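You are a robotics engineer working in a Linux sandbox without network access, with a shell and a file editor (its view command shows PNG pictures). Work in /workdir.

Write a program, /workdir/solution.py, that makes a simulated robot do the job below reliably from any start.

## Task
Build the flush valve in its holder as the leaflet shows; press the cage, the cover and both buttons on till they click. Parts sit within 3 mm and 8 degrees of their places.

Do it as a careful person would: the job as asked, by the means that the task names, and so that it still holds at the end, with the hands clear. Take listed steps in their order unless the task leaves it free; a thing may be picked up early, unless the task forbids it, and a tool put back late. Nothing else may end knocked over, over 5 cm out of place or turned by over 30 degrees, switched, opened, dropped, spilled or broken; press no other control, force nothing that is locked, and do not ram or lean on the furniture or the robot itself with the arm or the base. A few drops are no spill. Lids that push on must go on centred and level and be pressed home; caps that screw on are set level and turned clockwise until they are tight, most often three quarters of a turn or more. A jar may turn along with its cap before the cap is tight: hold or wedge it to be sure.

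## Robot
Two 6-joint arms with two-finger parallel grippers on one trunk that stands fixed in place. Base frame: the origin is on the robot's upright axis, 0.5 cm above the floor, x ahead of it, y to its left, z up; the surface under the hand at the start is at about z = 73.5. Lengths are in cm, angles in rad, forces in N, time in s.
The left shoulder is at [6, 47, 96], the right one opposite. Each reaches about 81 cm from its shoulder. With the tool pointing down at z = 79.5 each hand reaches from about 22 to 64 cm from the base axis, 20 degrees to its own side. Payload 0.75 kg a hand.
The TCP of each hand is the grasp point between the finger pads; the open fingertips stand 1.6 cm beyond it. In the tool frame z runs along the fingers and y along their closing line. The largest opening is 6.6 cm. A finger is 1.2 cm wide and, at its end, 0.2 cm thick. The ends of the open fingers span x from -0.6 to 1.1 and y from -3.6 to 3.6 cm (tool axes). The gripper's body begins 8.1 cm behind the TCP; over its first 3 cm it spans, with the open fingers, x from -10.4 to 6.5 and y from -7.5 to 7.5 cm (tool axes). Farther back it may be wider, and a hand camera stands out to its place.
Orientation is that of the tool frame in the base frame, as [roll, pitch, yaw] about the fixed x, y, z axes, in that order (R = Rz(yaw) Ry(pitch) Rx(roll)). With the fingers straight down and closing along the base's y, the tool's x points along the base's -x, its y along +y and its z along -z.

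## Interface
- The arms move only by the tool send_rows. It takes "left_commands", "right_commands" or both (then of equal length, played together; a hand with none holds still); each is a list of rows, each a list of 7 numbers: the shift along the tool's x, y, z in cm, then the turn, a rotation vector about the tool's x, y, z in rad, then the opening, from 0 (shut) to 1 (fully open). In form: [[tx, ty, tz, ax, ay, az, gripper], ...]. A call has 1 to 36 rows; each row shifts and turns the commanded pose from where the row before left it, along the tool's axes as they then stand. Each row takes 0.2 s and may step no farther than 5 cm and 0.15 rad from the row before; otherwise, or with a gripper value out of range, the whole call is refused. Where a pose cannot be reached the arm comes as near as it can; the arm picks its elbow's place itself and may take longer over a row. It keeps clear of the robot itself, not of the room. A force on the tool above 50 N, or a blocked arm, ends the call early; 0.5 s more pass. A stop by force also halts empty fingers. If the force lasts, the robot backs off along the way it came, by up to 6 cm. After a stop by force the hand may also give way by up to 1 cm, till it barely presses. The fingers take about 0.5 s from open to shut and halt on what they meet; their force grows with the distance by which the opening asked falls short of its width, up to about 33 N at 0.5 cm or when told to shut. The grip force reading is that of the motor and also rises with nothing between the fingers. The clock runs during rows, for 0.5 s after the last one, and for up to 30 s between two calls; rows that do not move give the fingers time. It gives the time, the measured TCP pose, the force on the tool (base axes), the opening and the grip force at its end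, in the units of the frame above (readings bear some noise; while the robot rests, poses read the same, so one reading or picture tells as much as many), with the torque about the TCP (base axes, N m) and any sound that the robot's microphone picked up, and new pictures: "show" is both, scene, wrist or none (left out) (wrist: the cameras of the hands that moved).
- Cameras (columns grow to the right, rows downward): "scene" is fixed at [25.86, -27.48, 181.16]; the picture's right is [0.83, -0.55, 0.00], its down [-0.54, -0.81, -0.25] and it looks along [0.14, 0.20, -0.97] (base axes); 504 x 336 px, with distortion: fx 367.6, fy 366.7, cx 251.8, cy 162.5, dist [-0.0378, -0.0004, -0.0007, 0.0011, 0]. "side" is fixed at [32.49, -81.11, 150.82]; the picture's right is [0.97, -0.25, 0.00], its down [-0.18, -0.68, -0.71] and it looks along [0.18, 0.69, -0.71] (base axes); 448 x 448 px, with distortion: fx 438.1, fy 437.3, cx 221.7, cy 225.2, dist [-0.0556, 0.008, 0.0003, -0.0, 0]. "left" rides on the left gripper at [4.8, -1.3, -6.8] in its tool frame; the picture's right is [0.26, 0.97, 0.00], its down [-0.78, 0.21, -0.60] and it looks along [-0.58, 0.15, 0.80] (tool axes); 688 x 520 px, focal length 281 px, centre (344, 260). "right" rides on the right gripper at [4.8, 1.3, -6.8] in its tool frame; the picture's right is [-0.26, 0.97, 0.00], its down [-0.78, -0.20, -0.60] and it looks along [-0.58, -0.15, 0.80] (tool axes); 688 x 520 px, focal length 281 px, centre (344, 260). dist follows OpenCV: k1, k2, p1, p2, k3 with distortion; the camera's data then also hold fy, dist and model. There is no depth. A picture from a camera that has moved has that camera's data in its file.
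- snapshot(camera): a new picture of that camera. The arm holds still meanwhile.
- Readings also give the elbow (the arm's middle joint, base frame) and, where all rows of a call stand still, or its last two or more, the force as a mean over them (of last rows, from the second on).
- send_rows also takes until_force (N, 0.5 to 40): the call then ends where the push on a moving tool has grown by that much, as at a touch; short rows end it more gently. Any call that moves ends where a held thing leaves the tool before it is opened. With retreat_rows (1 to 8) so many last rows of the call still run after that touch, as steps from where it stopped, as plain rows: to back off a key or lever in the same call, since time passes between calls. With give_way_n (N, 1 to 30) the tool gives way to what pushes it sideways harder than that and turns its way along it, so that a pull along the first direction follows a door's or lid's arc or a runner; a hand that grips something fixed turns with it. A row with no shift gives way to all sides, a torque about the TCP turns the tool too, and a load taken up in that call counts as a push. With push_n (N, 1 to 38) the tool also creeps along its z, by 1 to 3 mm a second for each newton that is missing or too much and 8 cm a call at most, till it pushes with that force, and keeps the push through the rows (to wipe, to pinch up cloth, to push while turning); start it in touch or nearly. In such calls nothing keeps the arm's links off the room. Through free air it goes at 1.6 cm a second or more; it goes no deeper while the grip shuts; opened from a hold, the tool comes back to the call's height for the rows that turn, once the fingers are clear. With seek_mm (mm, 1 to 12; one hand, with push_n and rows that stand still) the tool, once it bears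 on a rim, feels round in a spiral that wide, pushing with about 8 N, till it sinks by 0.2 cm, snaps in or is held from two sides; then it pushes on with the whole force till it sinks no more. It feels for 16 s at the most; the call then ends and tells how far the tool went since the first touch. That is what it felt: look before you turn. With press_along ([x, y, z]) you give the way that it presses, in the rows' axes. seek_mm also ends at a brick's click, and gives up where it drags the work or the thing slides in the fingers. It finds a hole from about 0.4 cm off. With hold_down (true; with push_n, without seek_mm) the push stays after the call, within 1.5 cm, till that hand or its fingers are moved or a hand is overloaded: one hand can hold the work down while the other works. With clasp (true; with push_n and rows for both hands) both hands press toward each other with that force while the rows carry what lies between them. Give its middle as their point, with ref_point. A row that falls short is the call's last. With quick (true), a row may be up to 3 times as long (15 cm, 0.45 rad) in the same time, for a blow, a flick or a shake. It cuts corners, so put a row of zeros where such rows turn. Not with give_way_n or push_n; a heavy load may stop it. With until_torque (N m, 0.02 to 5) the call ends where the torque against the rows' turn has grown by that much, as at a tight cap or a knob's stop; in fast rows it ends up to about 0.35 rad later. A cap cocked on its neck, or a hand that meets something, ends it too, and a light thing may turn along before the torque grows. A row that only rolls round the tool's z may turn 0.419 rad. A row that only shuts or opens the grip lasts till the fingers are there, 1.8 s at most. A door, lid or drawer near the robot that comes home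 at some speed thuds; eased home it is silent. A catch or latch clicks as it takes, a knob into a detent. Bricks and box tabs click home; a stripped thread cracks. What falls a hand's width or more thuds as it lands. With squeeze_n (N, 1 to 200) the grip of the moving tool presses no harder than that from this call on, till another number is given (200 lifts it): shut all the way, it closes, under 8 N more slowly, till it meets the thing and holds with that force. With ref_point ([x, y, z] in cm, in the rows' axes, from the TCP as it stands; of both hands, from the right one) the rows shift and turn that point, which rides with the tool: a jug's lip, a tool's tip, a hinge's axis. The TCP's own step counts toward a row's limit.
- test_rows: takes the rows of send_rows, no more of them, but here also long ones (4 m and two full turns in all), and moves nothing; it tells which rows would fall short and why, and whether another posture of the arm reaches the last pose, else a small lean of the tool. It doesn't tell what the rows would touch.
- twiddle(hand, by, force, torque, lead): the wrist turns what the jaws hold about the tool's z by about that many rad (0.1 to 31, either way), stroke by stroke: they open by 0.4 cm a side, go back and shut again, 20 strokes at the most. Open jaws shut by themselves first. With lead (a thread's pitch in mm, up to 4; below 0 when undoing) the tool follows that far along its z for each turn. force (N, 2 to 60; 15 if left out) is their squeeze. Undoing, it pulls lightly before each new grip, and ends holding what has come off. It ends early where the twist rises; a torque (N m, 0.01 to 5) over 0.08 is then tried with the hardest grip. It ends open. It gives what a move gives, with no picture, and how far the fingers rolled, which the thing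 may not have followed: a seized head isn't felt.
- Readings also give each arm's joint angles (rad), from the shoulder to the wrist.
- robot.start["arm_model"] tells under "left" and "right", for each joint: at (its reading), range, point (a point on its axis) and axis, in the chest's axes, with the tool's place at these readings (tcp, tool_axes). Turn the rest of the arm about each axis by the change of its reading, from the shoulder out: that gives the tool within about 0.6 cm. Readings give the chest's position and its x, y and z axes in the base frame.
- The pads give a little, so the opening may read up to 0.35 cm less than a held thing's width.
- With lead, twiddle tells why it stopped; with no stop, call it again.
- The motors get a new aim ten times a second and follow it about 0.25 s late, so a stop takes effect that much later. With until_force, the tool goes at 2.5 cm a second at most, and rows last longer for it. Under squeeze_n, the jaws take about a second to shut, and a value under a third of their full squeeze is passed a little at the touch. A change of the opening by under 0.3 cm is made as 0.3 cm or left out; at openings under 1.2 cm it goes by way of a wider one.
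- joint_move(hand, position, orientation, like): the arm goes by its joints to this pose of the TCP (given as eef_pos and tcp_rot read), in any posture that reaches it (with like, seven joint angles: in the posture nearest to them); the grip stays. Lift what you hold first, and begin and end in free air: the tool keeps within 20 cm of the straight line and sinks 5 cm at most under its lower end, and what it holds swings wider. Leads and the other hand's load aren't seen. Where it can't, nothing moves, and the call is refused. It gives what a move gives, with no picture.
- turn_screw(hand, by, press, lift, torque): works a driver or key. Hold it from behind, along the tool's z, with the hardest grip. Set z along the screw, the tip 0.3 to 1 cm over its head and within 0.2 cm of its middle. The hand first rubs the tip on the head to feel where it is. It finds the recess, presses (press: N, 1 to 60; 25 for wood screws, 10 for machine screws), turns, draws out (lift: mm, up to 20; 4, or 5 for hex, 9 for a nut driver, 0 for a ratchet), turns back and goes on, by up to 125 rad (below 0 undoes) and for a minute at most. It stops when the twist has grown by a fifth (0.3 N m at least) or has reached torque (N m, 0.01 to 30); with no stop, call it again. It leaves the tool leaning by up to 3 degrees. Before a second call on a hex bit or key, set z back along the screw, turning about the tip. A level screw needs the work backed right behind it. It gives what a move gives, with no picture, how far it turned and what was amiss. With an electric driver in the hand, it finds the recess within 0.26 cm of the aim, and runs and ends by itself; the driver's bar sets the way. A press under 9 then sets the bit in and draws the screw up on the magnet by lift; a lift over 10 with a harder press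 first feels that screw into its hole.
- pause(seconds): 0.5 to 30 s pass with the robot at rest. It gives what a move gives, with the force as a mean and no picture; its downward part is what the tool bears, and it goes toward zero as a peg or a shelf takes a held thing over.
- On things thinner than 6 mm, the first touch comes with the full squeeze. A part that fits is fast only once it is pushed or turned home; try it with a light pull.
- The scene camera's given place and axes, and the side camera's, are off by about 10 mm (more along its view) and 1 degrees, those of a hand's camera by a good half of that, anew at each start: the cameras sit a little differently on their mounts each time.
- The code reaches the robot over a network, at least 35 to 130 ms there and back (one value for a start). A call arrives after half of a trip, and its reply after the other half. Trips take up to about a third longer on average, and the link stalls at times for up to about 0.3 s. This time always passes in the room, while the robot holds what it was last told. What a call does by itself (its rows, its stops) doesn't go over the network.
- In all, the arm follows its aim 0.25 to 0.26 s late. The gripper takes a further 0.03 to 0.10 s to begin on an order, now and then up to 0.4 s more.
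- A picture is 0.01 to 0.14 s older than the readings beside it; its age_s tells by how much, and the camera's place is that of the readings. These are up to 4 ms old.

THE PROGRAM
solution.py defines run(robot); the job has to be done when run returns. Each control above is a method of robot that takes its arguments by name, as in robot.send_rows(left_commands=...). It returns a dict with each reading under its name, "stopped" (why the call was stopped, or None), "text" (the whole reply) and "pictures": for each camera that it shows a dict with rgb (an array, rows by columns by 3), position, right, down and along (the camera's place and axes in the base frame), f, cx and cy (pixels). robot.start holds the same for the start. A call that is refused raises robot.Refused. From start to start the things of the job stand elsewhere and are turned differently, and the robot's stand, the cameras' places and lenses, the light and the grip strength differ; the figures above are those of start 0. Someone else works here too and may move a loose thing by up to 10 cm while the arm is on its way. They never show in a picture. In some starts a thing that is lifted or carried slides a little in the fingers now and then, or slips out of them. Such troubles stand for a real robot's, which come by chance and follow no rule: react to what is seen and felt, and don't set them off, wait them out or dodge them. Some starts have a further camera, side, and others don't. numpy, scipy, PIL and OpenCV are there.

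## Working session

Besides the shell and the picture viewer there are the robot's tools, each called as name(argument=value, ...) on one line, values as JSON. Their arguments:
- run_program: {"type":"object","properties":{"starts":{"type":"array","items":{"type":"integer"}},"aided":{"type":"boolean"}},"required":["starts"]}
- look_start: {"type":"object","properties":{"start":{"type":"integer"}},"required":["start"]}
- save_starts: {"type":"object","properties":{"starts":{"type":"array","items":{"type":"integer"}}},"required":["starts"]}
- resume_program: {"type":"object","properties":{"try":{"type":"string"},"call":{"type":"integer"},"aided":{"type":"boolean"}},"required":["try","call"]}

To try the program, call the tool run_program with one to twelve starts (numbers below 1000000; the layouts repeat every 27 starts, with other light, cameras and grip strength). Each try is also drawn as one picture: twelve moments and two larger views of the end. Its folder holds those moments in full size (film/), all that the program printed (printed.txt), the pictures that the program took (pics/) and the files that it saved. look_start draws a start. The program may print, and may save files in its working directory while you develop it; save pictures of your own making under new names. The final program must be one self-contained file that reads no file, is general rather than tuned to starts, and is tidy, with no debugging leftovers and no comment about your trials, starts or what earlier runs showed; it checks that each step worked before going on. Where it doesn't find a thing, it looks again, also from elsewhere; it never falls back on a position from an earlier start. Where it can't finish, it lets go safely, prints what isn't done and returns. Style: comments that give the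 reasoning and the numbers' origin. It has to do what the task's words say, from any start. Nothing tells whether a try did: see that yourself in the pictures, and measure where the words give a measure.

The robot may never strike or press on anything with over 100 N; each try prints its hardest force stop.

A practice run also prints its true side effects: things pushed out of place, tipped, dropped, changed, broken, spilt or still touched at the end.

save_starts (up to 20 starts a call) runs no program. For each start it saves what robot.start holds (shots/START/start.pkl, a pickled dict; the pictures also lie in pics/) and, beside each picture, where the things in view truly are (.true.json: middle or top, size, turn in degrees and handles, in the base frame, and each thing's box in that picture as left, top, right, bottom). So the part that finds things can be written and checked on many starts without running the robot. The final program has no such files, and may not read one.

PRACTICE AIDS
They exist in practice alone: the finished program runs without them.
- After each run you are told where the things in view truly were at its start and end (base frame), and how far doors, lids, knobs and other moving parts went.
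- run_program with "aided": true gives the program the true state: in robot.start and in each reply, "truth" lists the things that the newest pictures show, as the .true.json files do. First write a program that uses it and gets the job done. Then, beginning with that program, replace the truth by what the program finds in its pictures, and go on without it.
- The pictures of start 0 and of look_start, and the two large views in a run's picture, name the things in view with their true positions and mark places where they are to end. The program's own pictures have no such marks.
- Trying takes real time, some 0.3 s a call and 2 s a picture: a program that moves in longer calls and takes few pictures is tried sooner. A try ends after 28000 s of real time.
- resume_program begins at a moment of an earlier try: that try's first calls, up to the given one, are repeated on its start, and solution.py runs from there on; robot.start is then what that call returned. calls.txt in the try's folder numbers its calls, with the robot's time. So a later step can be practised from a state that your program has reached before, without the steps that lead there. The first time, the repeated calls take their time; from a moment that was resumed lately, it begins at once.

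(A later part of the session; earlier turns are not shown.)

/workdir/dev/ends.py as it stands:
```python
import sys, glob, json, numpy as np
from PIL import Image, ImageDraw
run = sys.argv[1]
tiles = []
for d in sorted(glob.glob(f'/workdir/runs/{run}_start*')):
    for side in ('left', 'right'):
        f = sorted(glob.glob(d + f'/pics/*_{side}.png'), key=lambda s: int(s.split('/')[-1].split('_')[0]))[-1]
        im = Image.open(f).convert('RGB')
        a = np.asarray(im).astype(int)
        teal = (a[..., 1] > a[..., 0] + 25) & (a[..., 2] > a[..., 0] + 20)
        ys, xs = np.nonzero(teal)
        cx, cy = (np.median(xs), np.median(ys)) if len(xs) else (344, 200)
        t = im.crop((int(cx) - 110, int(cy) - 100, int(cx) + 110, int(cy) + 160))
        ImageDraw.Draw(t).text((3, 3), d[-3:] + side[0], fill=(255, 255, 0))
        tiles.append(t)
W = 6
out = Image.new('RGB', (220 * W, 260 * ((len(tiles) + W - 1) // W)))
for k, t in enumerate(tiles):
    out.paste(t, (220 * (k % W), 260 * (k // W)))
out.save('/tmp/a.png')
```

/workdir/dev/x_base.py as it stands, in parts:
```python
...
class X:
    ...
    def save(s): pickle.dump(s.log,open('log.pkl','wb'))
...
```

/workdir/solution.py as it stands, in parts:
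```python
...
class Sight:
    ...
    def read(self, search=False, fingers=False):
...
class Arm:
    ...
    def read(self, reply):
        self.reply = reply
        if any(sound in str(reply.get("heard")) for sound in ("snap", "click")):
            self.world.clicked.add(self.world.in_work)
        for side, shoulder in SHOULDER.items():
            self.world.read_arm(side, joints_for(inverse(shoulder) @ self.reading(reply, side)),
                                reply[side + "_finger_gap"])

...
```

View /tmp/a.png

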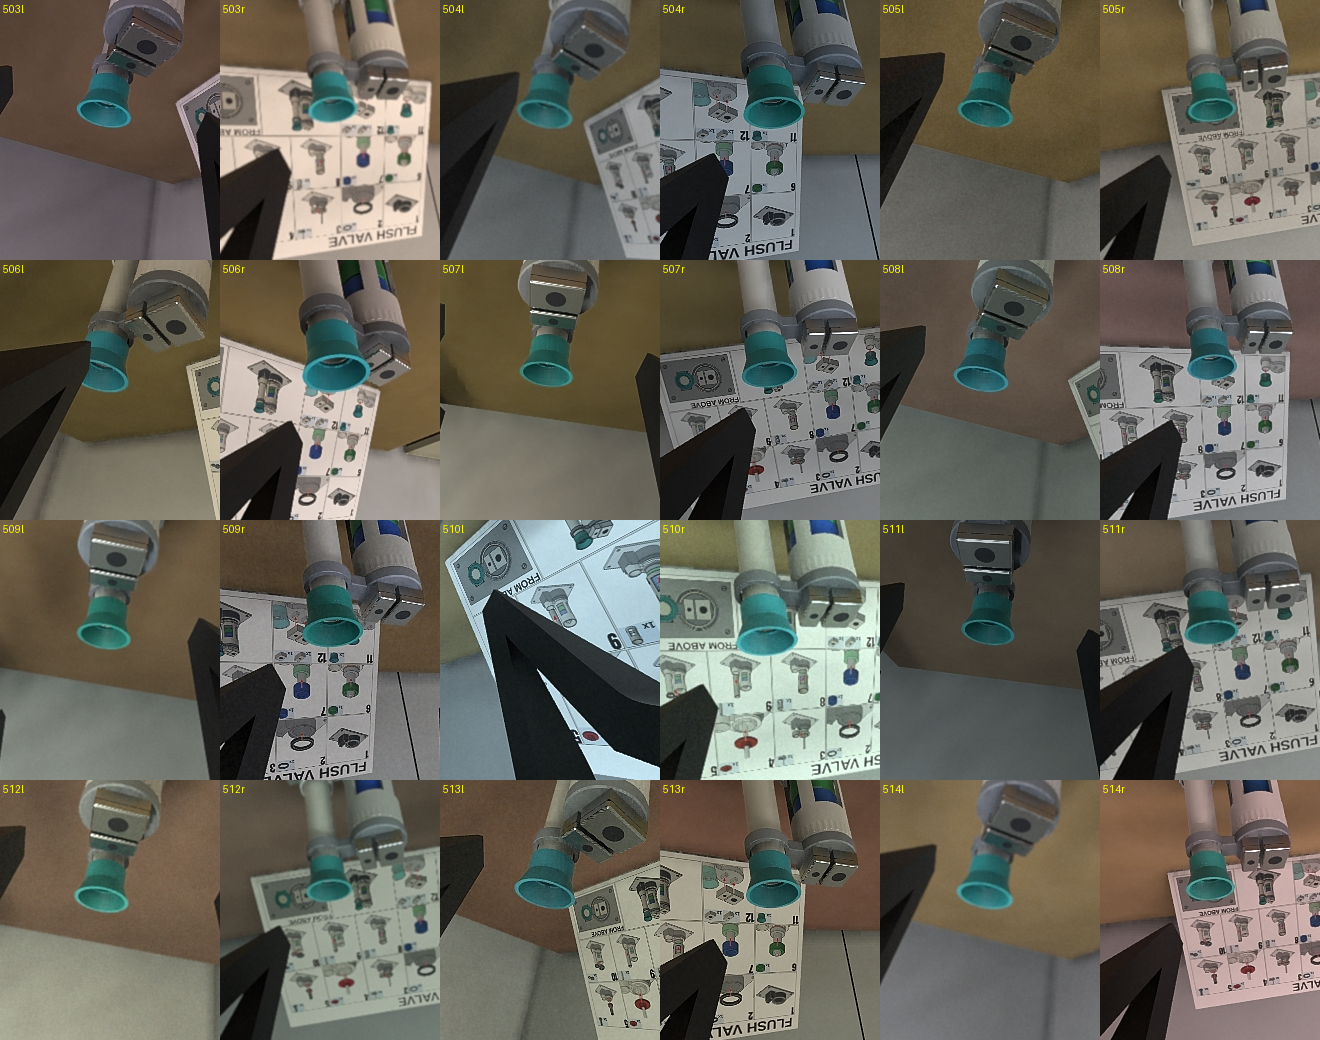

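run_program(starts=[515,516,517,518,519,520,521,522,523,524,525,526])

```text
start 515: the program ran to its end; ended at 913 s after 632 calls; force stops 0; side effects: none; picture: runs/052_start515/film.png
truly, at the start (base frame, cm): tank gasket middle [31.3, -4.9, 74.1], turned 113.0 degrees; valve seat middle [34.1, 13.8, 79.3], turned -169.0 degrees; valve seal middle [57.3, -4.7, 74.2], turned -164.0 degrees; lift tube middle [44.3, 4.8, 77.2], turned 63.0 degrees; green float middle [39.0, -10.7, 74.6], turned 158.0 degrees; blue float middle [55.4, 5.5, 75.0], turned -127.0 degrees; overflow pipe middle [48.6, -30.4, 79.5], turned -84.0 degrees; overflow funnel middle [55.1, -27.7, 75.0], turned 38.0 degrees; valve cage middle [58.0, -39.7, 76.1], turned 155.0 degrees; top cover middle [52.8, -17.7, 74.8], turned 104.0 degrees; big button middle [65.2, -48.2, 74.3], turned 107.0 degrees; small button middle [34.4, -35.0, 74.3], turned 62.0 degrees; valve leaflet middle [79.1, -17.1, 86.6], turned -88.0 degrees
truly, at the end (base frame, cm): tank gasket middle [49.2, -4.3, 77.4], turned 154.0 degrees; valve seat middle [49.1, -6.2, 81.4], turned -93.0 degrees; valve seal middle [49.2, -4.3, 79.3], turned -150.0 degrees; lift tube middle [49.2, -4.4, 82.9], turned -58.0 degrees; green float middle [49.2, -4.4, 81.5], turned -107.0 degrees; blue float middle [49.2, -4.4, 83.8], turned -125.0 degrees; overflow pipe middle [48.9, -9.4, 84.2], turned -89.0 degrees; overflow funnel middle [48.9, -9.4, 90.3], turned -39.0 degrees; valve cage middle [49.2, -4.3, 82.8], turned -46.0 degrees; top cover middle [49.0, -6.4, 87.7], turned -94.0 degrees; big button middle [49.2, -3.4, 88.8], turned -93.0 degrees; small button middle [49.1, -5.6, 88.8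], turned 88.0 degrees
The valve is built.

start 516: the program ran to its end; ended at 963 s after 635 calls; force stops 0; side effects: none; picture: runs/052_start516/film.png
truly, at the start (base frame, cm): tank gasket middle [58.5, 19.2, 74.5], turned -105.0 degrees; valve seat middle [35.0, 3.9, 79.7], turned 108.0 degrees; valve seal middle [55.6, -9.9, 74.6], turned -169.0 degrees; lift tube middle [50.6, 32.3, 77.6], turned 90.0 degrees; green float middle [56.8, 45.1, 75.0], turned -175.0 degrees; blue float middle [47.8, 46.5, 75.4], turned 110.0 degrees; overflow pipe middle [45.7, -10.8, 79.9], turned -65.0 degrees; overflow funnel middle [34.5, -22.3, 75.4], turned -174.0 degrees; valve cage middle [62.7, 3.3, 76.5], turned -167.0 degrees; top cover middle [60.7, -34.8, 75.1], turned 111.0 degrees; big button middle [40.6, -7.5, 74.7], turned -137.0 degrees; small button middle [64.3, -5.0, 74.7], turned -6.0 degrees
truly, at the end (base frame, cm): tank gasket middle [53.7, 7.4, 77.8], turned 168.0 degrees; valve seat middle [53.5, 5.5, 81.8], turned -96.0 degrees; valve seal middle [53.6, 7.4, 79.8], turned 134.0 degrees; lift tube middle [53.7, 7.3, 83.2], turned -2.0 degrees; green float middle [53.7, 7.3, 81.8], turned 58.0 degrees; blue float middle [53.6, 7.3, 84.1], turned -2.0 degrees; overflow pipe middle [53.2, 2.4, 84.6], turned -105.0 degrees; overflow funnel middle [53.2, 2.4, 90.6], turned 123.0 degrees; valve cage middle [53.7, 7.4, 83.1], turned -140.0 degrees; top cover middle [53.5, 5.4, 88.0], turned -96.0 degrees; big button middle [53.8, 8.3, 89.1], turned -96.0 degrees; small button middle [53.6, 6.1, 89.1], turned -96.0 degrees
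The valve is built.

start 517: the program ran to its end; ended at 762 s after 538 calls; force stops 0; side effects: none; picture: runs/052_start517/film.png
truly, at the start (base frame, cm): tank gasket middle [27.1, 19.8, 75.4], turned -39.0 degrees; valve seat middle [39.3, 16.4, 80.8], turned 123.0 degrees; valve seal middle [51.6, 43.1, 75.5], turned -26.0 degrees; lift tube middle [63.7, 21.6, 78.6], turned 36.0 degrees; green float middle [56.5, 22.4, 75.9], turned 2.0 degrees; blue float middle [33.6, 1.1, 76.3], turned 25.0 degrees; overflow pipe middle [47.9, -25.2, 81.0], turned -63.0 degrees; overflow funnel middle [54.0, -49.7, 76.3], turned 11.0 degrees; valve cage middle [55.6, -18.0, 77.5], turned -80.0 degrees; top cover middle [35.2, -9.2, 76.1], turned 25.0 degrees; big button middle [45.7, -13.3, 75.6], turned -136.0 degrees; small button middle [35.8, -19.5, 75.6], turned 151.0 degrees
truly, at the end (base frame, cm): tank gasket middle [47.4, -0.9, 78.8], turned 5.0 degrees; valve seat middle [47.4, -2.9, 82.9], turned -90.0 degrees; valve seal middle [47.4, -1.0, 80.9], turned -40.0 degrees; lift tube middle [47.4, -1.0, 84.4], turned 18.0 degrees; green float middle [47.4, -1.1, 82.9], turned 22.0 degrees; blue float middle [47.4, -1.1, 85.3], turned 77.0 degrees; overflow pipe middle [47.4, -6.1, 85.8], turned -93.0 degrees; overflow funnel middle [47.4, -6.0, 92.0], turned 141.0 degrees; valve cage middle [47.4, -1.0, 84.3], turned -135.0 degrees; top cover middle [47.4, -3.0, 89.3], turned -90.0 degrees; big button middle [47.4, 0.0, 90.5], turned -89.0 degrees; small button middle [47.4, -2.2, 90.5], turned -89.0 degrees
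big button: it isn't between the fingers
The valve is built.

start 518: the program ran to its end; ended at 918 s after 596 calls; force stops 0; side effects: none; picture: runs/052_start518/film.png
truly, at the start (base frame, cm): tank gasket middle [56.8, 21.6, 74.7], turned 14.0 degrees; valve seat middle [32.3, 39.0, 80.1], turned 69.0 degrees; valve seal middle [55.7, 52.4, 74.8], turned 98.0 degrees; lift tube middle [50.4, 30.5, 77.9], turned 2.0 degrees; green float middle [57.5, 6.6, 75.2], turned -32.0 degrees; blue float middle [39.9, 24.8, 75.6], turned -47.0 degrees; overflow pipe middle [66.3, -11.6, 80.2], turned -102.0 degrees; overflow funnel middle [49.7, -32.9, 75.6], turned -31.0 degrees; valve cage middle [48.9, -14.2, 76.8], turned 20.0 degrees; top cover middle [25.1, -0.9, 75.4], turned -21.0 degrees; big button middle [45.8, -3.5, 74.9], turned -134.0 degrees; small button middle [63.7, -3.6, 74.9], turned 124.0 degrees; valve leaflet middle [76.9, 21.4, 86.8], turned -92.0 degrees
truly, at the end (base frame, cm): tank gasket middle [47.2, 9.4, 78.1], turned 148.0 degrees; valve seat middle [47.5, 7.4, 82.2], turned -83.0 degrees; valve seal middle [47.3, 9.3, 80.2], turned -102.0 degrees; lift tube middle [47.3, 9.3, 83.7], turned -75.0 degrees; green float middle [47.3, 9.3, 82.2], turned -45.0 degrees; blue float middle [47.3, 9.3, 84.6], turned 164.0 degrees; overflow pipe middle [47.9, 4.3, 85.1], turned -69.0 degrees; overflow funnel middle [47.8, 4.3, 91.3], turned 101.0 degrees; valve cage middle [47.2, 9.3, 83.6], turned -129.0 degrees; top cover middle [47.5, 7.3, 88.6], turned -84.0 degrees; big button middle [47.1, 10.3, 89.8], turned 96.0 degrees; small button middle [47.4, 8.1, 89.8], turned -84.0 degrees
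gasket: it isn't between the fingers
The valve is built.

start 519: the program ran to its end; ended at 925 s after 689 calls; force stops 0; side effects: none; picture: runs/052_start519/film.png
truly, at the start (base frame, cm): tank gasket middle [52.1, 10.6, 74.3], turned -83.0 degrees; valve seat middle [42.9, 29.8, 79.5], turned -5.0 degrees; valve seal middle [59.5, 33.1, 74.4], turned 74.0 degrees; lift tube middle [41.7, 1.2, 77.4], turned 75.0 degrees; green float middle [58.2, -21.7, 74.8], turned -49.0 degrees; blue float middle [66.6, 30.4, 75.2], turned 135.0 degrees; overflow pipe middle [47.4, -34.6, 79.7], turned -87.0 degrees; overflow funnel middle [32.8, -22.4, 75.2], turned 50.0 degrees; valve cage middle [64.0, -33.1, 76.3], turned 144.0 degrees; top cover middle [27.1, -31.5, 75.0], turned 96.0 degrees; big button middle [45.4, -44.2, 74.5], turned -164.0 degrees; small button middle [38.9, -16.4, 74.5], turned -166.0 degrees
truly, at the end (base frame, cm): tank gasket middle [49.8, -4.2, 77.6], turned -50.0 degrees; valve seat middle [49.7, -6.1, 81.6], turned -94.0 degrees; valve seal middle [49.9, -4.2, 79.5], turned 101.0 degrees; lift tube middle [49.9, -4.3, 83.0], turned 71.0 degrees; green float middle [49.9, -4.2, 81.6], turned 69.0 degrees; blue float middle [49.9, -4.2, 83.9], turned 78.0 degrees; overflow pipe middle [49.5, -9.2, 84.3], turned -100.0 degrees; overflow funnel middle [49.5, -9.2, 90.3], turned -32.0 degrees; valve cage middle [49.9, -4.3, 82.9], turned -48.0 degrees; top cover middle [49.7, -6.3, 87.7], turned -93.0 degrees; big button middle [49.9, -3.4, 88.8], turned -92.0 degrees; small button middle [49.8, -5.5, 88.8], turned -92.0 degrees
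The valve is built.

start 520: the program ran to its end; ended at 897 s after 636 calls; force stops 0; side effects: none; picture: runs/052_start520/film.png
truly, at the start (base frame, cm): tank gasket middle [27.8, 3.5, 74.2], turned 164.0 degrees; valve seat middle [47.8, 27.7, 79.6], turned 72.0 degrees; valve seal middle [42.5, -13.9, 74.3], turned -110.0 degrees; lift tube middle [37.2, 41.6, 77.4], turned -145.0 degrees; green float middle [66.9, 28.4, 74.7], turned -149.0 degrees; blue float middle [37.3, 9.9, 75.1], turned -1.0 degrees; overflow pipe middle [49.4, -11.8, 79.8], turned -54.0 degrees; overflow funnel middle [54.5, -41.4, 75.1], turned 122.0 degrees; valve cage middle [57.8, -10.2, 76.3], turned 116.0 degrees; top cover middle [31.4, -28.0, 74.9], turned -37.0 degrees; big button middle [38.8, -1.1, 74.4], turned -130.0 degrees; small button middle [48.5, -17.0, 74.4], turned 5.0 degrees; valve leaflet middle [77.6, 1.2, 86.5], turned -103.0 degrees
truly, at the end (base frame, cm): tank gasket middle [48.3, 2.4, 77.6], turned -65.0 degrees; valve seat middle [48.4, 0.3, 81.8], turned -88.0 degrees; valve seal middle [48.3, 2.4, 79.7], turned -91.0 degrees; lift tube middle [48.3, 2.3, 83.3], turned -124.0 degrees; green float middle [48.2, 2.3, 81.8], turned 175.0 degrees; blue float middle [48.2, 2.3, 84.2], turned 57.0 degrees; overflow pipe middle [48.5, -2.9, 84.7], turned 31.0 degrees; overflow funnel middle [48.4, -2.9, 91.0], turned -97.0 degrees; valve cage middle [48.3, 2.3, 83.2], turned -43.0 degrees; top cover middle [48.4, 0.2, 88.3], turned -87.0 degrees; big button middle [48.2, 3.3, 89.4], turned -89.0 degrees; small button middle [48.4, 1.0, 89.4], turned 91.0 degrees
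The valve is built.

start 521: the program ran to its end; ended at 961 s after 665 calls; force stops 0; side effects: none; picture: runs/052_start521/film.png
truly, at the start (base frame, cm): tank gasket middle [30.6, -2.2, 75.1], turned 46.0 degrees; valve seat middle [42.3, 3.5, 80.2], turned -93.0 degrees; valve seal middle [43.5, 29.1, 75.2], turned 126.0 degrees; lift tube middle [50.1, 26.2, 78.1], turned 167.0 degrees; green float middle [56.9, 20.2, 75.6], turned 12.0 degrees; blue float middle [70.4, 34.0, 76.0], turned 29.0 degrees; overflow pipe middle [46.6, -27.9, 80.4], turned -117.0 degrees; overflow funnel middle [63.8, -5.2, 76.0], turned 139.0 degrees; valve cage middle [58.2, -16.0, 77.1], turned 125.0 degrees; top cover middle [63.5, -38.7, 75.7], turned -73.0 degrees; big button middle [43.4, -15.0, 75.3], turned 46.0 degrees; small button middle [39.2, -8.0, 75.3], turned -40.0 degrees
truly, at the end (base frame, cm): tank gasket middle [49.8, 1.4, 78.3], turned -23.0 degrees; valve seat middle [49.9, -0.5, 82.2], turned -86.0 degrees; valve seal middle [49.7, 1.4, 80.4], turned 134.0 degrees; lift tube middle [49.8, 1.4, 83.7], turned -141.0 degrees; green float middle [49.8, 1.3, 82.3], turned -64.0 degrees; blue float middle [49.7, 1.3, 84.5], turned -104.0 degrees; overflow pipe middle [50.1, -3.5, 84.9], turned 26.0 degrees; overflow funnel middle [50.1, -3.4, 90.8], turned 155.0 degrees; valve cage middle [49.8, 1.4, 83.5], turned -131.0 degrees; top cover middle [49.9, -0.6, 88.2], turned -86.0 degrees; big button middle [49.7, 2.3, 89.3], turned 95.0 degrees; small button middle [49.9, 0.2, 89.3], turned -86.0 degrees
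The valve is built.

start 522: the program ran to its end; ended at 867 s after 610 calls; force stops 0; side effects: none; picture: runs/052_start522/film.png
truly, at the start (base frame, cm): tank gasket middle [33.7, 2.5, 73.5], turned -141.0 degrees; valve seat middle [39.9, 18.3, 78.7], turned 88.0 degrees; valve seal middle [61.4, 11.0, 73.6], turned -33.0 degrees; lift tube middle [54.1, 32.5, 76.6], turned -2.0 degrees; green float middle [64.7, 41.3, 74.0], turned -57.0 degrees; blue float middle [63.2, 25.0, 74.4], turned 10.0 degrees; overflow pipe middle [51.6, -22.9, 78.9], turned -92.0 degrees; overflow funnel middle [27.2, -12.1, 74.4], turned 110.0 degrees; valve cage middle [53.0, -14.3, 75.5], turned 36.0 degrees; top cover middle [45.0, -14.3, 74.1], turned -83.0 degrees; big button middle [43.6, 7.6, 73.7], turned -15.0 degrees; small button middle [62.5, -11.2, 73.7], turned -115.0 degrees
truly, at the end (base frame, cm): tank gasket middle [52.8, 3.6, 76.8], turned 129.0 degrees; valve seat middle [52.8, 1.7, 80.9], turned -88.0 degrees; valve seal middle [52.7, 3.6, 78.9], turned -60.0 degrees; lift tube middle [52.7, 3.6, 82.3], turned -168.0 degrees; green float middle [52.7, 3.6, 80.9], turned -123.0 degrees; blue float middle [52.7, 3.7, 83.2], turned -39.0 degrees; overflow pipe middle [53.0, -1.5, 83.7], turned -115.0 degrees; overflow funnel middle [53.0, -1.4, 89.8], turned 43.0 degrees; valve cage middle [52.8, 3.6, 82.2], turned -132.0 degrees; top cover middle [52.9, 1.5, 87.2], turned -88.0 degrees; big button middle [52.7, 4.5, 88.3], turned -86.0 degrees; small button middle [52.8, 2.3, 88.3], turned 92.0 degrees
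The valve is built.

start 523: the program ran to its end; ended at 974 s after 673 calls; force stops 0; side effects: none; picture: runs/052_start523/film.png
truly, at the start (base frame, cm): tank gasket middle [53.1, 18.0, 74.8], turned -178.0 degrees; valve seat middle [34.2, 15.4, 80.3], turned -152.0 degrees; valve seal middle [63.0, 36.0, 74.9], turned -24.0 degrees; lift tube middle [49.6, 28.7, 78.1], turned 56.0 degrees; green float middle [36.1, 5.4, 75.3], turned 43.0 degrees; blue float middle [40.4, 26.9, 75.7], turned 168.0 degrees; overflow pipe middle [45.0, -24.7, 80.5], turned -119.0 degrees; overflow funnel middle [58.9, 0.7, 75.7], turned -168.0 degrees; valve cage middle [62.6, -12.7, 76.9], turned 158.0 degrees; top cover middle [53.3, -27.4, 75.4], turned -90.0 degrees; big button middle [47.8, -12.9, 75.0], turned -34.0 degrees; small button middle [53.9, -13.6, 75.0], turned -74.0 degrees
truly, at the end (base frame, cm): tank gasket middle [47.8, 1.7, 78.2], turned -89.0 degrees; valve seat middle [47.9, -0.4, 82.5], turned -87.0 degrees; valve seal middle [47.8, 1.7, 80.5], turned -29.0 degrees; lift tube middle [47.8, 1.6, 84.1], turned -21.0 degrees; green float middle [47.8, 1.6, 82.5], turned 19.0 degrees; blue float middle [47.8, 1.6, 85.0], turned 84.0 degrees; overflow pipe middle [48.1, -3.6, 85.5], turned -118.0 degrees; overflow funnel middle [48.1, -3.6, 91.9], turned -171.0 degrees; valve cage middle [47.8, 1.6, 84.0], turned -132.0 degrees; top cover middle [47.9, -0.5, 89.1], turned -87.0 degrees; big button middle [47.8, 2.6, 90.3], turned -85.0 degrees; small button middle [47.9, 0.3, 90.3], turned 94.0 degrees
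gasket: it isn't between the fingers
The valve is built.

start 524: the program ran to its end; ended at 844 s after 589 calls; force stops 0; side effects: none; picture: runs/052_start524/film.png
truly, at the start (base frame, cm): tank gasket middle [35.0, 3.4, 73.6], turned 116.0 degrees; valve seat middle [57.1, 27.5, 78.9], turned 19.0 degrees; valve seal middle [66.8, 10.7, 73.7], turned 119.0 degrees; lift tube middle [45.7, 29.1, 76.7], turned 147.0 degrees; green float middle [59.7, 41.5, 74.1], turned 62.0 degrees; blue float middle [43.8, 39.3, 74.5], turned 100.0 degrees; overflow pipe middle [57.7, -12.4, 79.1], turned -102.0 degrees; overflow funnel middle [53.6, -6.2, 74.5], turned 2.0 degrees; valve cage middle [44.4, -10.2, 75.7], turned 74.0 degrees; top cover middle [48.4, -20.4, 74.3], turned -6.0 degrees; big button middle [58.9, -17.5, 73.8], turned 74.0 degrees; small button middle [67.9, -34.8, 73.8], turned 62.0 degrees
truly, at the end (base frame, cm): tank gasket middle [49.0, 10.2, 76.9], turned 106.0 degrees; valve seat middle [49.1, 8.3, 81.0], turned -86.0 degrees; valve seal middle [49.0, 10.2, 79.0], turned 94.0 degrees; lift tube middle [49.0, 10.1, 82.5], turned -179.0 degrees; green float middle [49.0, 10.2, 81.0], turned 49.0 degrees; blue float middle [49.0, 10.2, 83.3], turned 18.0 degrees; overflow pipe middle [49.3, 5.2, 83.8], turned -4.0 degrees; overflow funnel middle [49.3, 5.2, 89.9], turned -54.0 degrees; valve cage middle [49.0, 10.2, 82.4], turned -130.0 degrees; top cover middle [49.1, 8.2, 87.3], turned -85.0 degrees; big button middle [48.9, 11.1, 88.4], turned -85.0 degrees; small button middle [49.1, 8.9, 88.4], turned -85.0 degrees
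The valve is built.

start 525: the program ran to its end; ended at 996 s after 651 calls; force stops 0; side effects: none; picture: runs/052_start525/film.png
truly, at the start (base frame, cm): tank gasket middle [34.8, 34.9, 73.7], turned -27.0 degrees; valve seat middle [44.6, 16.0, 78.8], turned 11.0 degrees; valve seal middle [64.7, 8.8, 73.8], turned -128.0 degrees; lift tube middle [51.5, 39.7, 76.7], turned -165.0 degrees; green float middle [43.6, -0.4, 74.2], turned 5.0 degrees; blue float middle [48.5, 24.6, 74.6], turned 101.0 degrees; overflow pipe middle [62.2, -13.9, 78.9], turned -104.0 degrees; overflow funnel middle [37.7, -15.0, 74.6], turned -109.0 degrees; valve cage middle [34.1, 6.4, 75.7], turned 59.0 degrees; top cover middle [51.2, -20.5, 74.3], turned -46.0 degrees; big button middle [54.3, -31.7, 73.9], turned -11.0 degrees; small button middle [60.2, -31.1, 73.9], turned 73.0 degrees
truly, at the end (base frame, cm): tank gasket middle [50.9, 8.2, 76.9], turned 26.0 degrees; valve seat middle [51.1, 6.3, 80.8], turned -86.0 degrees; valve seal middle [51.0, 8.1, 78.9], turned -165.0 degrees; lift tube middle [50.9, 8.2, 82.2], turned 39.0 degrees; green float middle [50.9, 8.2, 80.8], turned -13.0 degrees; blue float middle [50.9, 8.2, 83.0], turned 67.0 degrees; overflow pipe middle [51.2, 3.4, 83.5], turned -91.0 degrees; overflow funnel middle [51.2, 3.4, 89.4], turned -151.0 degrees; valve cage middle [50.9, 8.2, 82.1], turned 49.0 degrees; top cover middle [51.1, 6.2, 86.8], turned -87.0 degrees; big button middle [50.9, 9.1, 87.9], turned 95.0 degrees; small button middle [51.0, 7.0, 87.9], turned 93.0 degrees
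The valve is built.

start 526: the program ran to its end; ended at 881 s after 611 calls; force stops 0; side effects: none; picture: runs/052_start526/film.png
truly, at the start (base frame, cm): tank gasket middle [54.4, 18.9, 73.8], turned 29.0 degrees; valve seat middle [39.9, 37.8, 79.0], turned 147.0 degrees; valve seal middle [35.5, 22.0, 73.9], turned -23.0 degrees; lift tube middle [60.3, 6.4, 76.9], turned -16.0 degrees; green float middle [64.6, 32.9, 74.3], turned 117.0 degrees; blue float middle [63.9, 19.7, 74.7], turned -8.0 degrees; overflow pipe middle [41.9, -17.0, 79.2], turned -124.0 degrees; overflow funnel middle [47.8, -28.3, 74.7], turned -160.0 degrees; valve cage middle [55.9, -3.2, 75.8], turned -25.0 degrees; top cover middle [32.0, 6.0, 74.5], turned -63.0 degrees; big button middle [59.6, -17.3, 74.0], turned 98.0 degrees; small button middle [29.3, -4.6, 74.0], turned -154.0 degrees
truly, at the end (base frame, cm): tank gasket middle [48.1, 5.3, 77.1], turned 27.0 degrees; valve seat middle [48.0, 3.4, 81.1], turned -93.0 degrees; valve seal middle [48.0, 5.3, 79.1], turned 0.0 degrees; lift tube middle [48.0, 5.3, 82.5], turned -42.0 degrees; green float middle [48.0, 5.2, 81.1], turned 108.0 degrees; blue float middle [48.0, 5.3, 83.4], turned -60.0 degrees; overflow pipe middle [47.8, 0.4, 83.9], turned 177.0 degrees; overflow funnel middle [47.9, 0.5, 89.9], turned -94.0 degrees; valve cage middle [48.1, 5.3, 82.4], turned 44.0 degrees; top cover middle [48.0, 3.3, 87.3], turned -93.0 degrees; big button middle [48.1, 6.2, 88.4], turned 89.0 degrees; small button middle [48.0, 4.1, 88.4], turned -93.0 degrees
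The valve is built.
```

run_program(starts=[527,528,529])

```text
start 527: the program ran to its end; ended at 866 s after 605 calls; force stops 0; side effects: none; picture: runs/053_start527/film.png
truly, at the start (base frame, cm): tank gasket middle [47.3, 20.6, 74.3], turned 43.0 degrees; valve seat middle [55.3, 38.5, 79.6], turned 18.0 degrees; valve seal middle [41.6, 48.7, 74.4], turned -78.0 degrees; lift tube middle [30.2, 18.0, 77.4], turned -71.0 degrees; green float middle [34.8, 8.7, 74.8], turned 17.0 degrees; blue float middle [55.6, 11.3, 75.2], turned 19.0 degrees; overflow pipe middle [53.2, -14.9, 79.7], turned -67.0 degrees; overflow funnel middle [44.1, -34.0, 75.2], turned 65.0 degrees; valve cage middle [62.4, -24.3, 76.4], turned 27.0 degrees; top cover middle [41.6, -11.0, 75.0], turned -5.0 degrees; big button middle [19.6, -10.5, 74.5], turned 141.0 degrees; small button middle [29.5, -17.2, 74.5], turned 82.0 degrees
truly, at the end (base frame, cm): tank gasket middle [47.4, 9.6, 77.6], turned 20.0 degrees; valve seat middle [47.4, 7.6, 81.7], turned -92.0 degrees; valve seal middle [47.4, 9.6, 79.6], turned -88.0 degrees; lift tube middle [47.4, 9.5, 83.2], turned -141.0 degrees; green float middle [47.4, 9.5, 81.7], turned 89.0 degrees; blue float middle [47.4, 9.5, 84.0], turned -23.0 degrees; overflow pipe middle [47.2, 4.6, 84.5], turned 30.0 degrees; overflow funnel middle [47.3, 4.6, 90.6], turned 136.0 degrees; valve cage middle [47.4, 9.5, 83.0], turned -136.0 degrees; top cover middle [47.3, 7.5, 87.9], turned -93.0 degrees; big button middle [47.5, 10.5, 89.0], turned 86.0 degrees; small button middle [47.4, 8.3, 89.0], turned 86.0 degrees
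The valve is built.

start 528: the program ran to its end; ended at 828 s after 600 calls; force stops 0; side effects: none; picture: runs/053_start528/film.png
truly, at the start (base frame, cm): tank gasket middle [62.0, 16.0, 74.7], turned -55.0 degrees; valve seat middle [56.4, 43.4, 79.7], turned 138.0 degrees; valve seal middle [44.5, 58.7, 74.8], turned 18.0 degrees; lift tube middle [49.8, 29.9, 77.7], turned -8.0 degrees; green float middle [39.2, 50.7, 75.2], turned 123.0 degrees; blue float middle [44.4, 37.4, 75.6], turned 112.0 degrees; overflow pipe middle [52.9, 1.4, 79.9], turned -62.0 degrees; overflow funnel middle [51.7, -22.4, 75.6], turned 32.0 degrees; valve cage middle [30.9, 19.6, 76.7], turned 144.0 degrees; top cover middle [37.0, -10.4, 75.3], turned -102.0 degrees; big button middle [66.3, -28.4, 74.9], turned 18.0 degrees; small button middle [40.7, 2.9, 74.9], turned -126.0 degrees; valve leaflet middle [79.4, 26.5, 87.1], turned -86.0 degrees
truly, at the end (base frame, cm): tank gasket middle [49.8, 15.8, 77.9], turned -103.0 degrees; valve seat middle [50.1, 13.9, 81.8], turned -83.0 degrees; valve seal middle [49.9, 15.7, 79.8], turned -41.0 degrees; lift tube middle [49.9, 15.7, 83.2], turned -97.0 degrees; green float middle [49.9, 15.7, 81.8], turned 128.0 degrees; blue float middle [49.9, 15.7, 84.0], turned -61.0 degrees; overflow pipe middle [50.4, 10.9, 84.5], turned 13.0 degrees; overflow funnel middle [50.4, 11.0, 90.3], turned -19.0 degrees; valve cage middle [49.8, 15.7, 83.1], turned 54.0 degrees; top cover middle [50.1, 13.8, 87.8], turned -82.0 degrees; big button middle [49.7, 16.6, 88.9], turned -81.0 degrees; small button middle [50.0, 14.5, 88.9], turned -81.0 degrees
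cage: it seems to have locked a little off its place
Not fitted: cage

start 529: the program ran to its end; ended at 859 s after 586 calls; force stops 0; side effects: none; picture: runs/053_start529/film.png
truly, at the start (base frame, cm): tank gasket middle [34.0, 29.2, 74.1], turned 155.0 degrees; valve seat middle [32.8, 11.9, 79.4], turned -47.0 degrees; valve seal middle [68.6, 30.9, 74.2], turned 160.0 degrees; lift tube middle [55.9, 31.6, 77.2], turned -7.0 degrees; green float middle [45.7, 19.2, 74.6], turned -164.0 degrees; blue float middle [41.4, 36.1, 75.0], turned -157.0 degrees; overflow pipe middle [67.5, -17.1, 79.6], turned -54.0 degrees; overflow funnel middle [49.2, -8.5, 75.0], turned 4.0 degrees; valve cage middle [60.5, -41.4, 76.2], turned 120.0 degrees; top cover middle [41.1, -32.4, 74.8], turned 161.0 degrees; big button middle [48.3, -19.8, 74.3], turned -110.0 degrees; small button middle [40.1, -15.0, 74.3], turned -6.0 degrees
truly, at the end (base frame, cm): tank gasket middle [47.4, 5.4, 77.4], turned -154.0 degrees; valve seat middle [47.6, 3.6, 81.5], turned -83.0 degrees; valve seal middle [47.4, 5.5, 79.5], turned 123.0 degrees; lift tube middle [47.4, 5.5, 83.0], turned 12.0 degrees; green float middle [47.3, 5.5, 81.5], turned -172.0 degrees; blue float middle [47.3, 5.5, 83.9], turned -69.0 degrees; overflow pipe middle [48.0, 0.5, 84.3], turned -20.0 degrees; overflow funnel middle [48.0, 0.5, 90.4], turned -96.0 degrees; valve cage middle [47.4, 5.5, 82.9], turned -127.0 degrees; top cover middle [47.6, 3.4, 87.8], turned -83.0 degrees; big button middle [47.2, 6.4, 88.9], turned -84.0 degrees; small button middle [47.5, 4.2, 88.9], turned 97.0 degrees
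The valve is built.
```

```bash
cd /workdir && python3 dev/ends.py '05[23]' && cmp solution.py bak/final_051.py && echo same && python3 dev/lint.py | tail -2 | cut -c1-80; grep -nEi "note\(|#DEV|truth|trial|open\(|traceback|start [0-9]|earlier run|imwrite|\.save\(" solution.py
```

```text
same
longest [115, 115, 115, 115, 115, 116, 116, 116, 116, 116, 116, 116, 116, 116, 1
```

View /tmp/a.png

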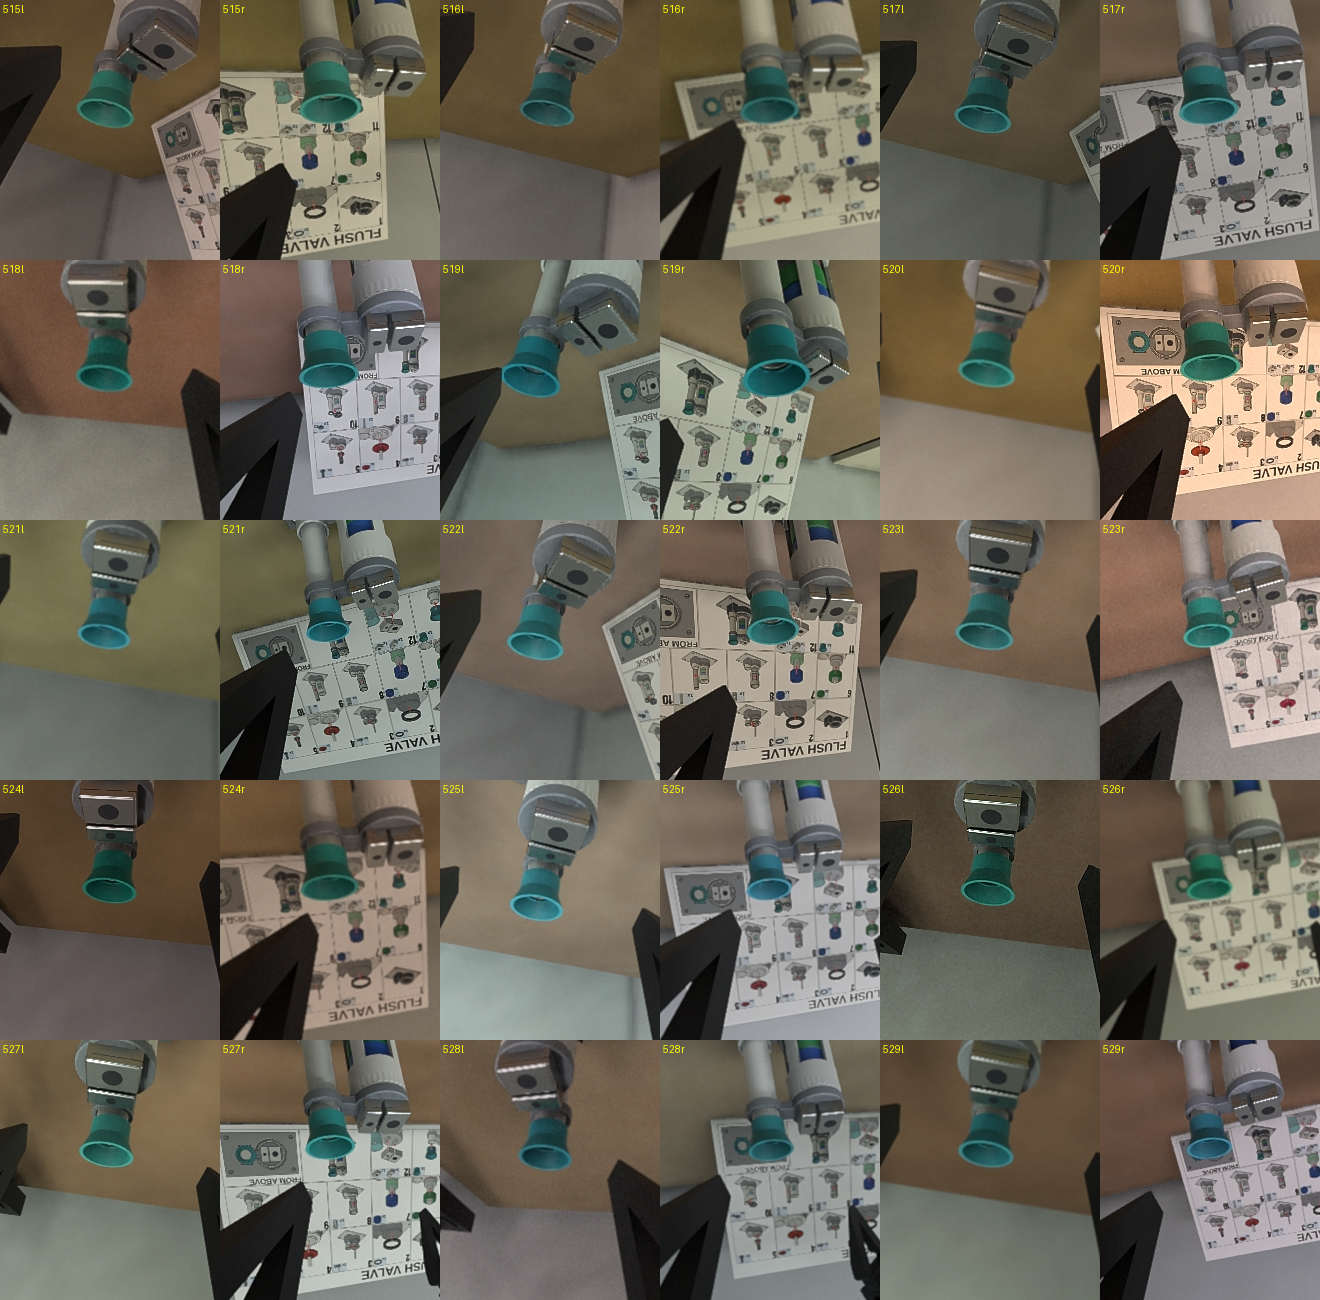

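```bash
cd /workdir && python3 - <<'EOF'
import glob, numpy as np
from PIL import Image, ImageDraw
# true end values: gasket z, seat z, seat yaw, seal xy (valve axis), cage xyz, cage yaw, cover z; kits of like size
for s, gz, sz, sy, ax, c, cy, cz in [(528, 77.9, 81.8, -83, (49.9, 15.7), (49.8, 15.7, 83.1), 54, 87.8),
                                 (525, 76.9, 80.8, -86, (51.0, 8.1), (50.9, 8.2, 82.1), 49, 86.8),
                                 (521, 78.3, 82.2, -86, (49.7, 1.4), (49.8, 1.4, 83.5), -131, 88.2)]:
    print(s, 'off axis %.2f' % np.hypot(c[0]-ax[0], c[1]-ax[1]), 'cage-seat %.1f' % (c[2]-sz), 'cage-gasket %.1f' % (c[2]-gz),
          'cover-cage %.1f' % (cz-c[2]), 'yaw error', (cy - sy) % 90 - 45)
fs = sorted(glob.glob('runs/053_start528/pics/*_[lr]*.png'), key=lambda s: int(s.split('/')[-1].split('_')[0]))
pick = fs[int(len(fs)*0.56):int(len(fs)*0.76):4][:12]
out = Image.new('RGB', (344*4, 260*3))
for k, f in enumerate(pick):
    t = Image.open(f).convert('RGB').resize((344, 260)).rotate(180)
    ImageDraw.Draw(t).text((3, 3), f.split('/')[-1], fill=(255, 255, 0))
    out.paste(t, (344*(k % 4), 260*(k//4)))
out.save('/tmp/a.png')
EOF
```

```text
528 off axis 0.10 cage-seat 1.3 cage-gasket 5.2 cover-cage 4.7 yaw error 2
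525 off axis 0.14 cage-seat 1.3 cage-gasket 5.2 cover-cage 4.7 yaw error 0
521 off axis 0.10 cage-seat 1.3 cage-gasket 5.2 cover-cage 4.7 yaw error 0
```

View /tmp/a.png

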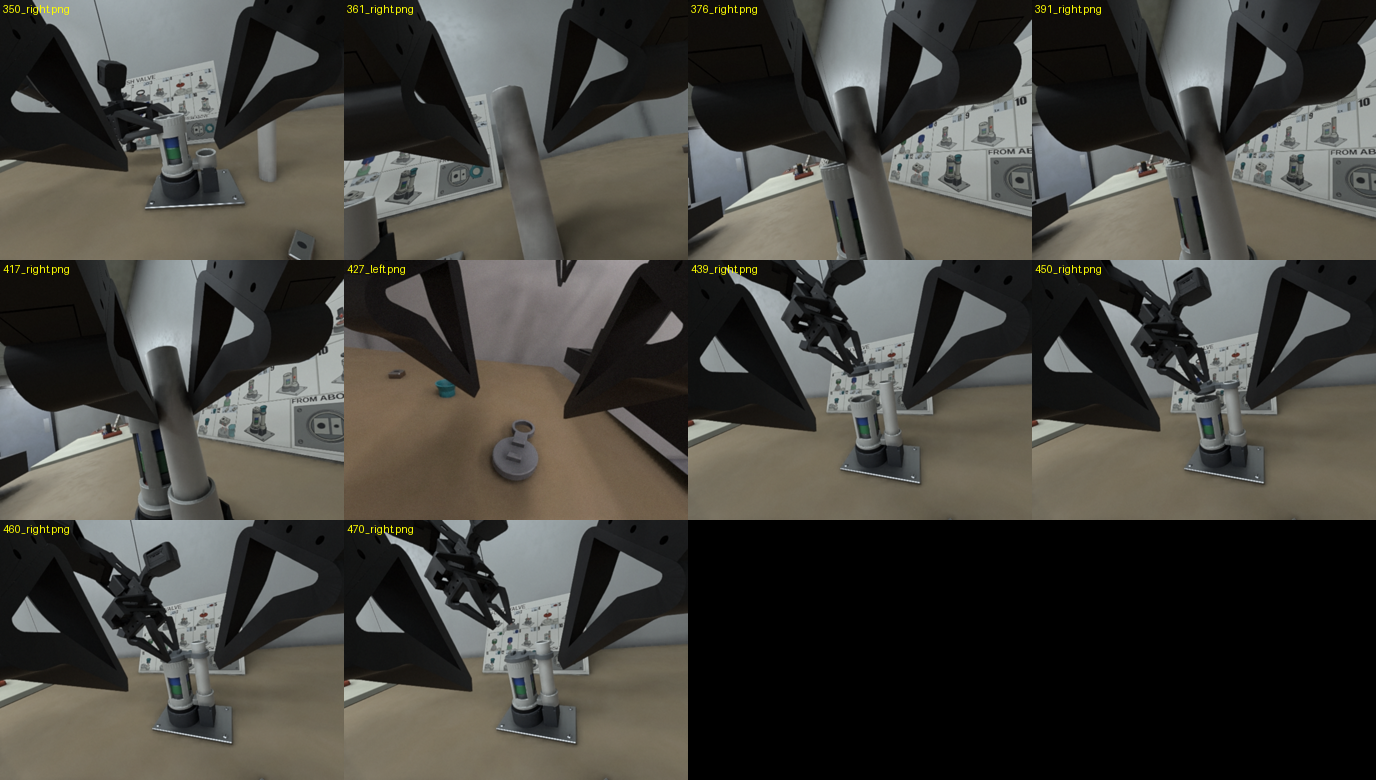

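```bash
cd /workdir && for d in runs/051_start503 runs/052_start526 runs/053_start529; do cmp solution.py $d/solution.py && echo "same as $d"; done; python3 -c "import ast;ast.parse(open('solution.py').read());print('parses')"; grep -v "The valve is built" runs/05[123]_start*/printed.txt | cut -c6-130
```

```text
same as runs/051_start503
same as runs/052_start526
same as runs/053_start529
parses
051_start503/printed.txt:small button: it isn't between the fingers
051_start506/printed.txt:seal: the right arm fell short (stopped in row 1 (right hand): the held thing left the tool; the com
051_start508/printed.txt:cover: it isn't between the fingers
051_start510/printed.txt:small button: the right arm fell short (stopped in row 1 (right hand): the held thing left the tool;
051_start511/printed.txt:green float: it isn't between the fingers
051_start513/printed.txt:gasket: it isn't between the fingers
052_start517/printed.txt:big button: it isn't between the fingers
052_start518/printed.txt:gasket: it isn't between the fingers
052_start523/printed.txt:gasket: it isn't between the fingers
053_start528/printed.txt:cage: it seems to have locked a little off its place
053_start528/printed.txt:Not fitted: cage
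```

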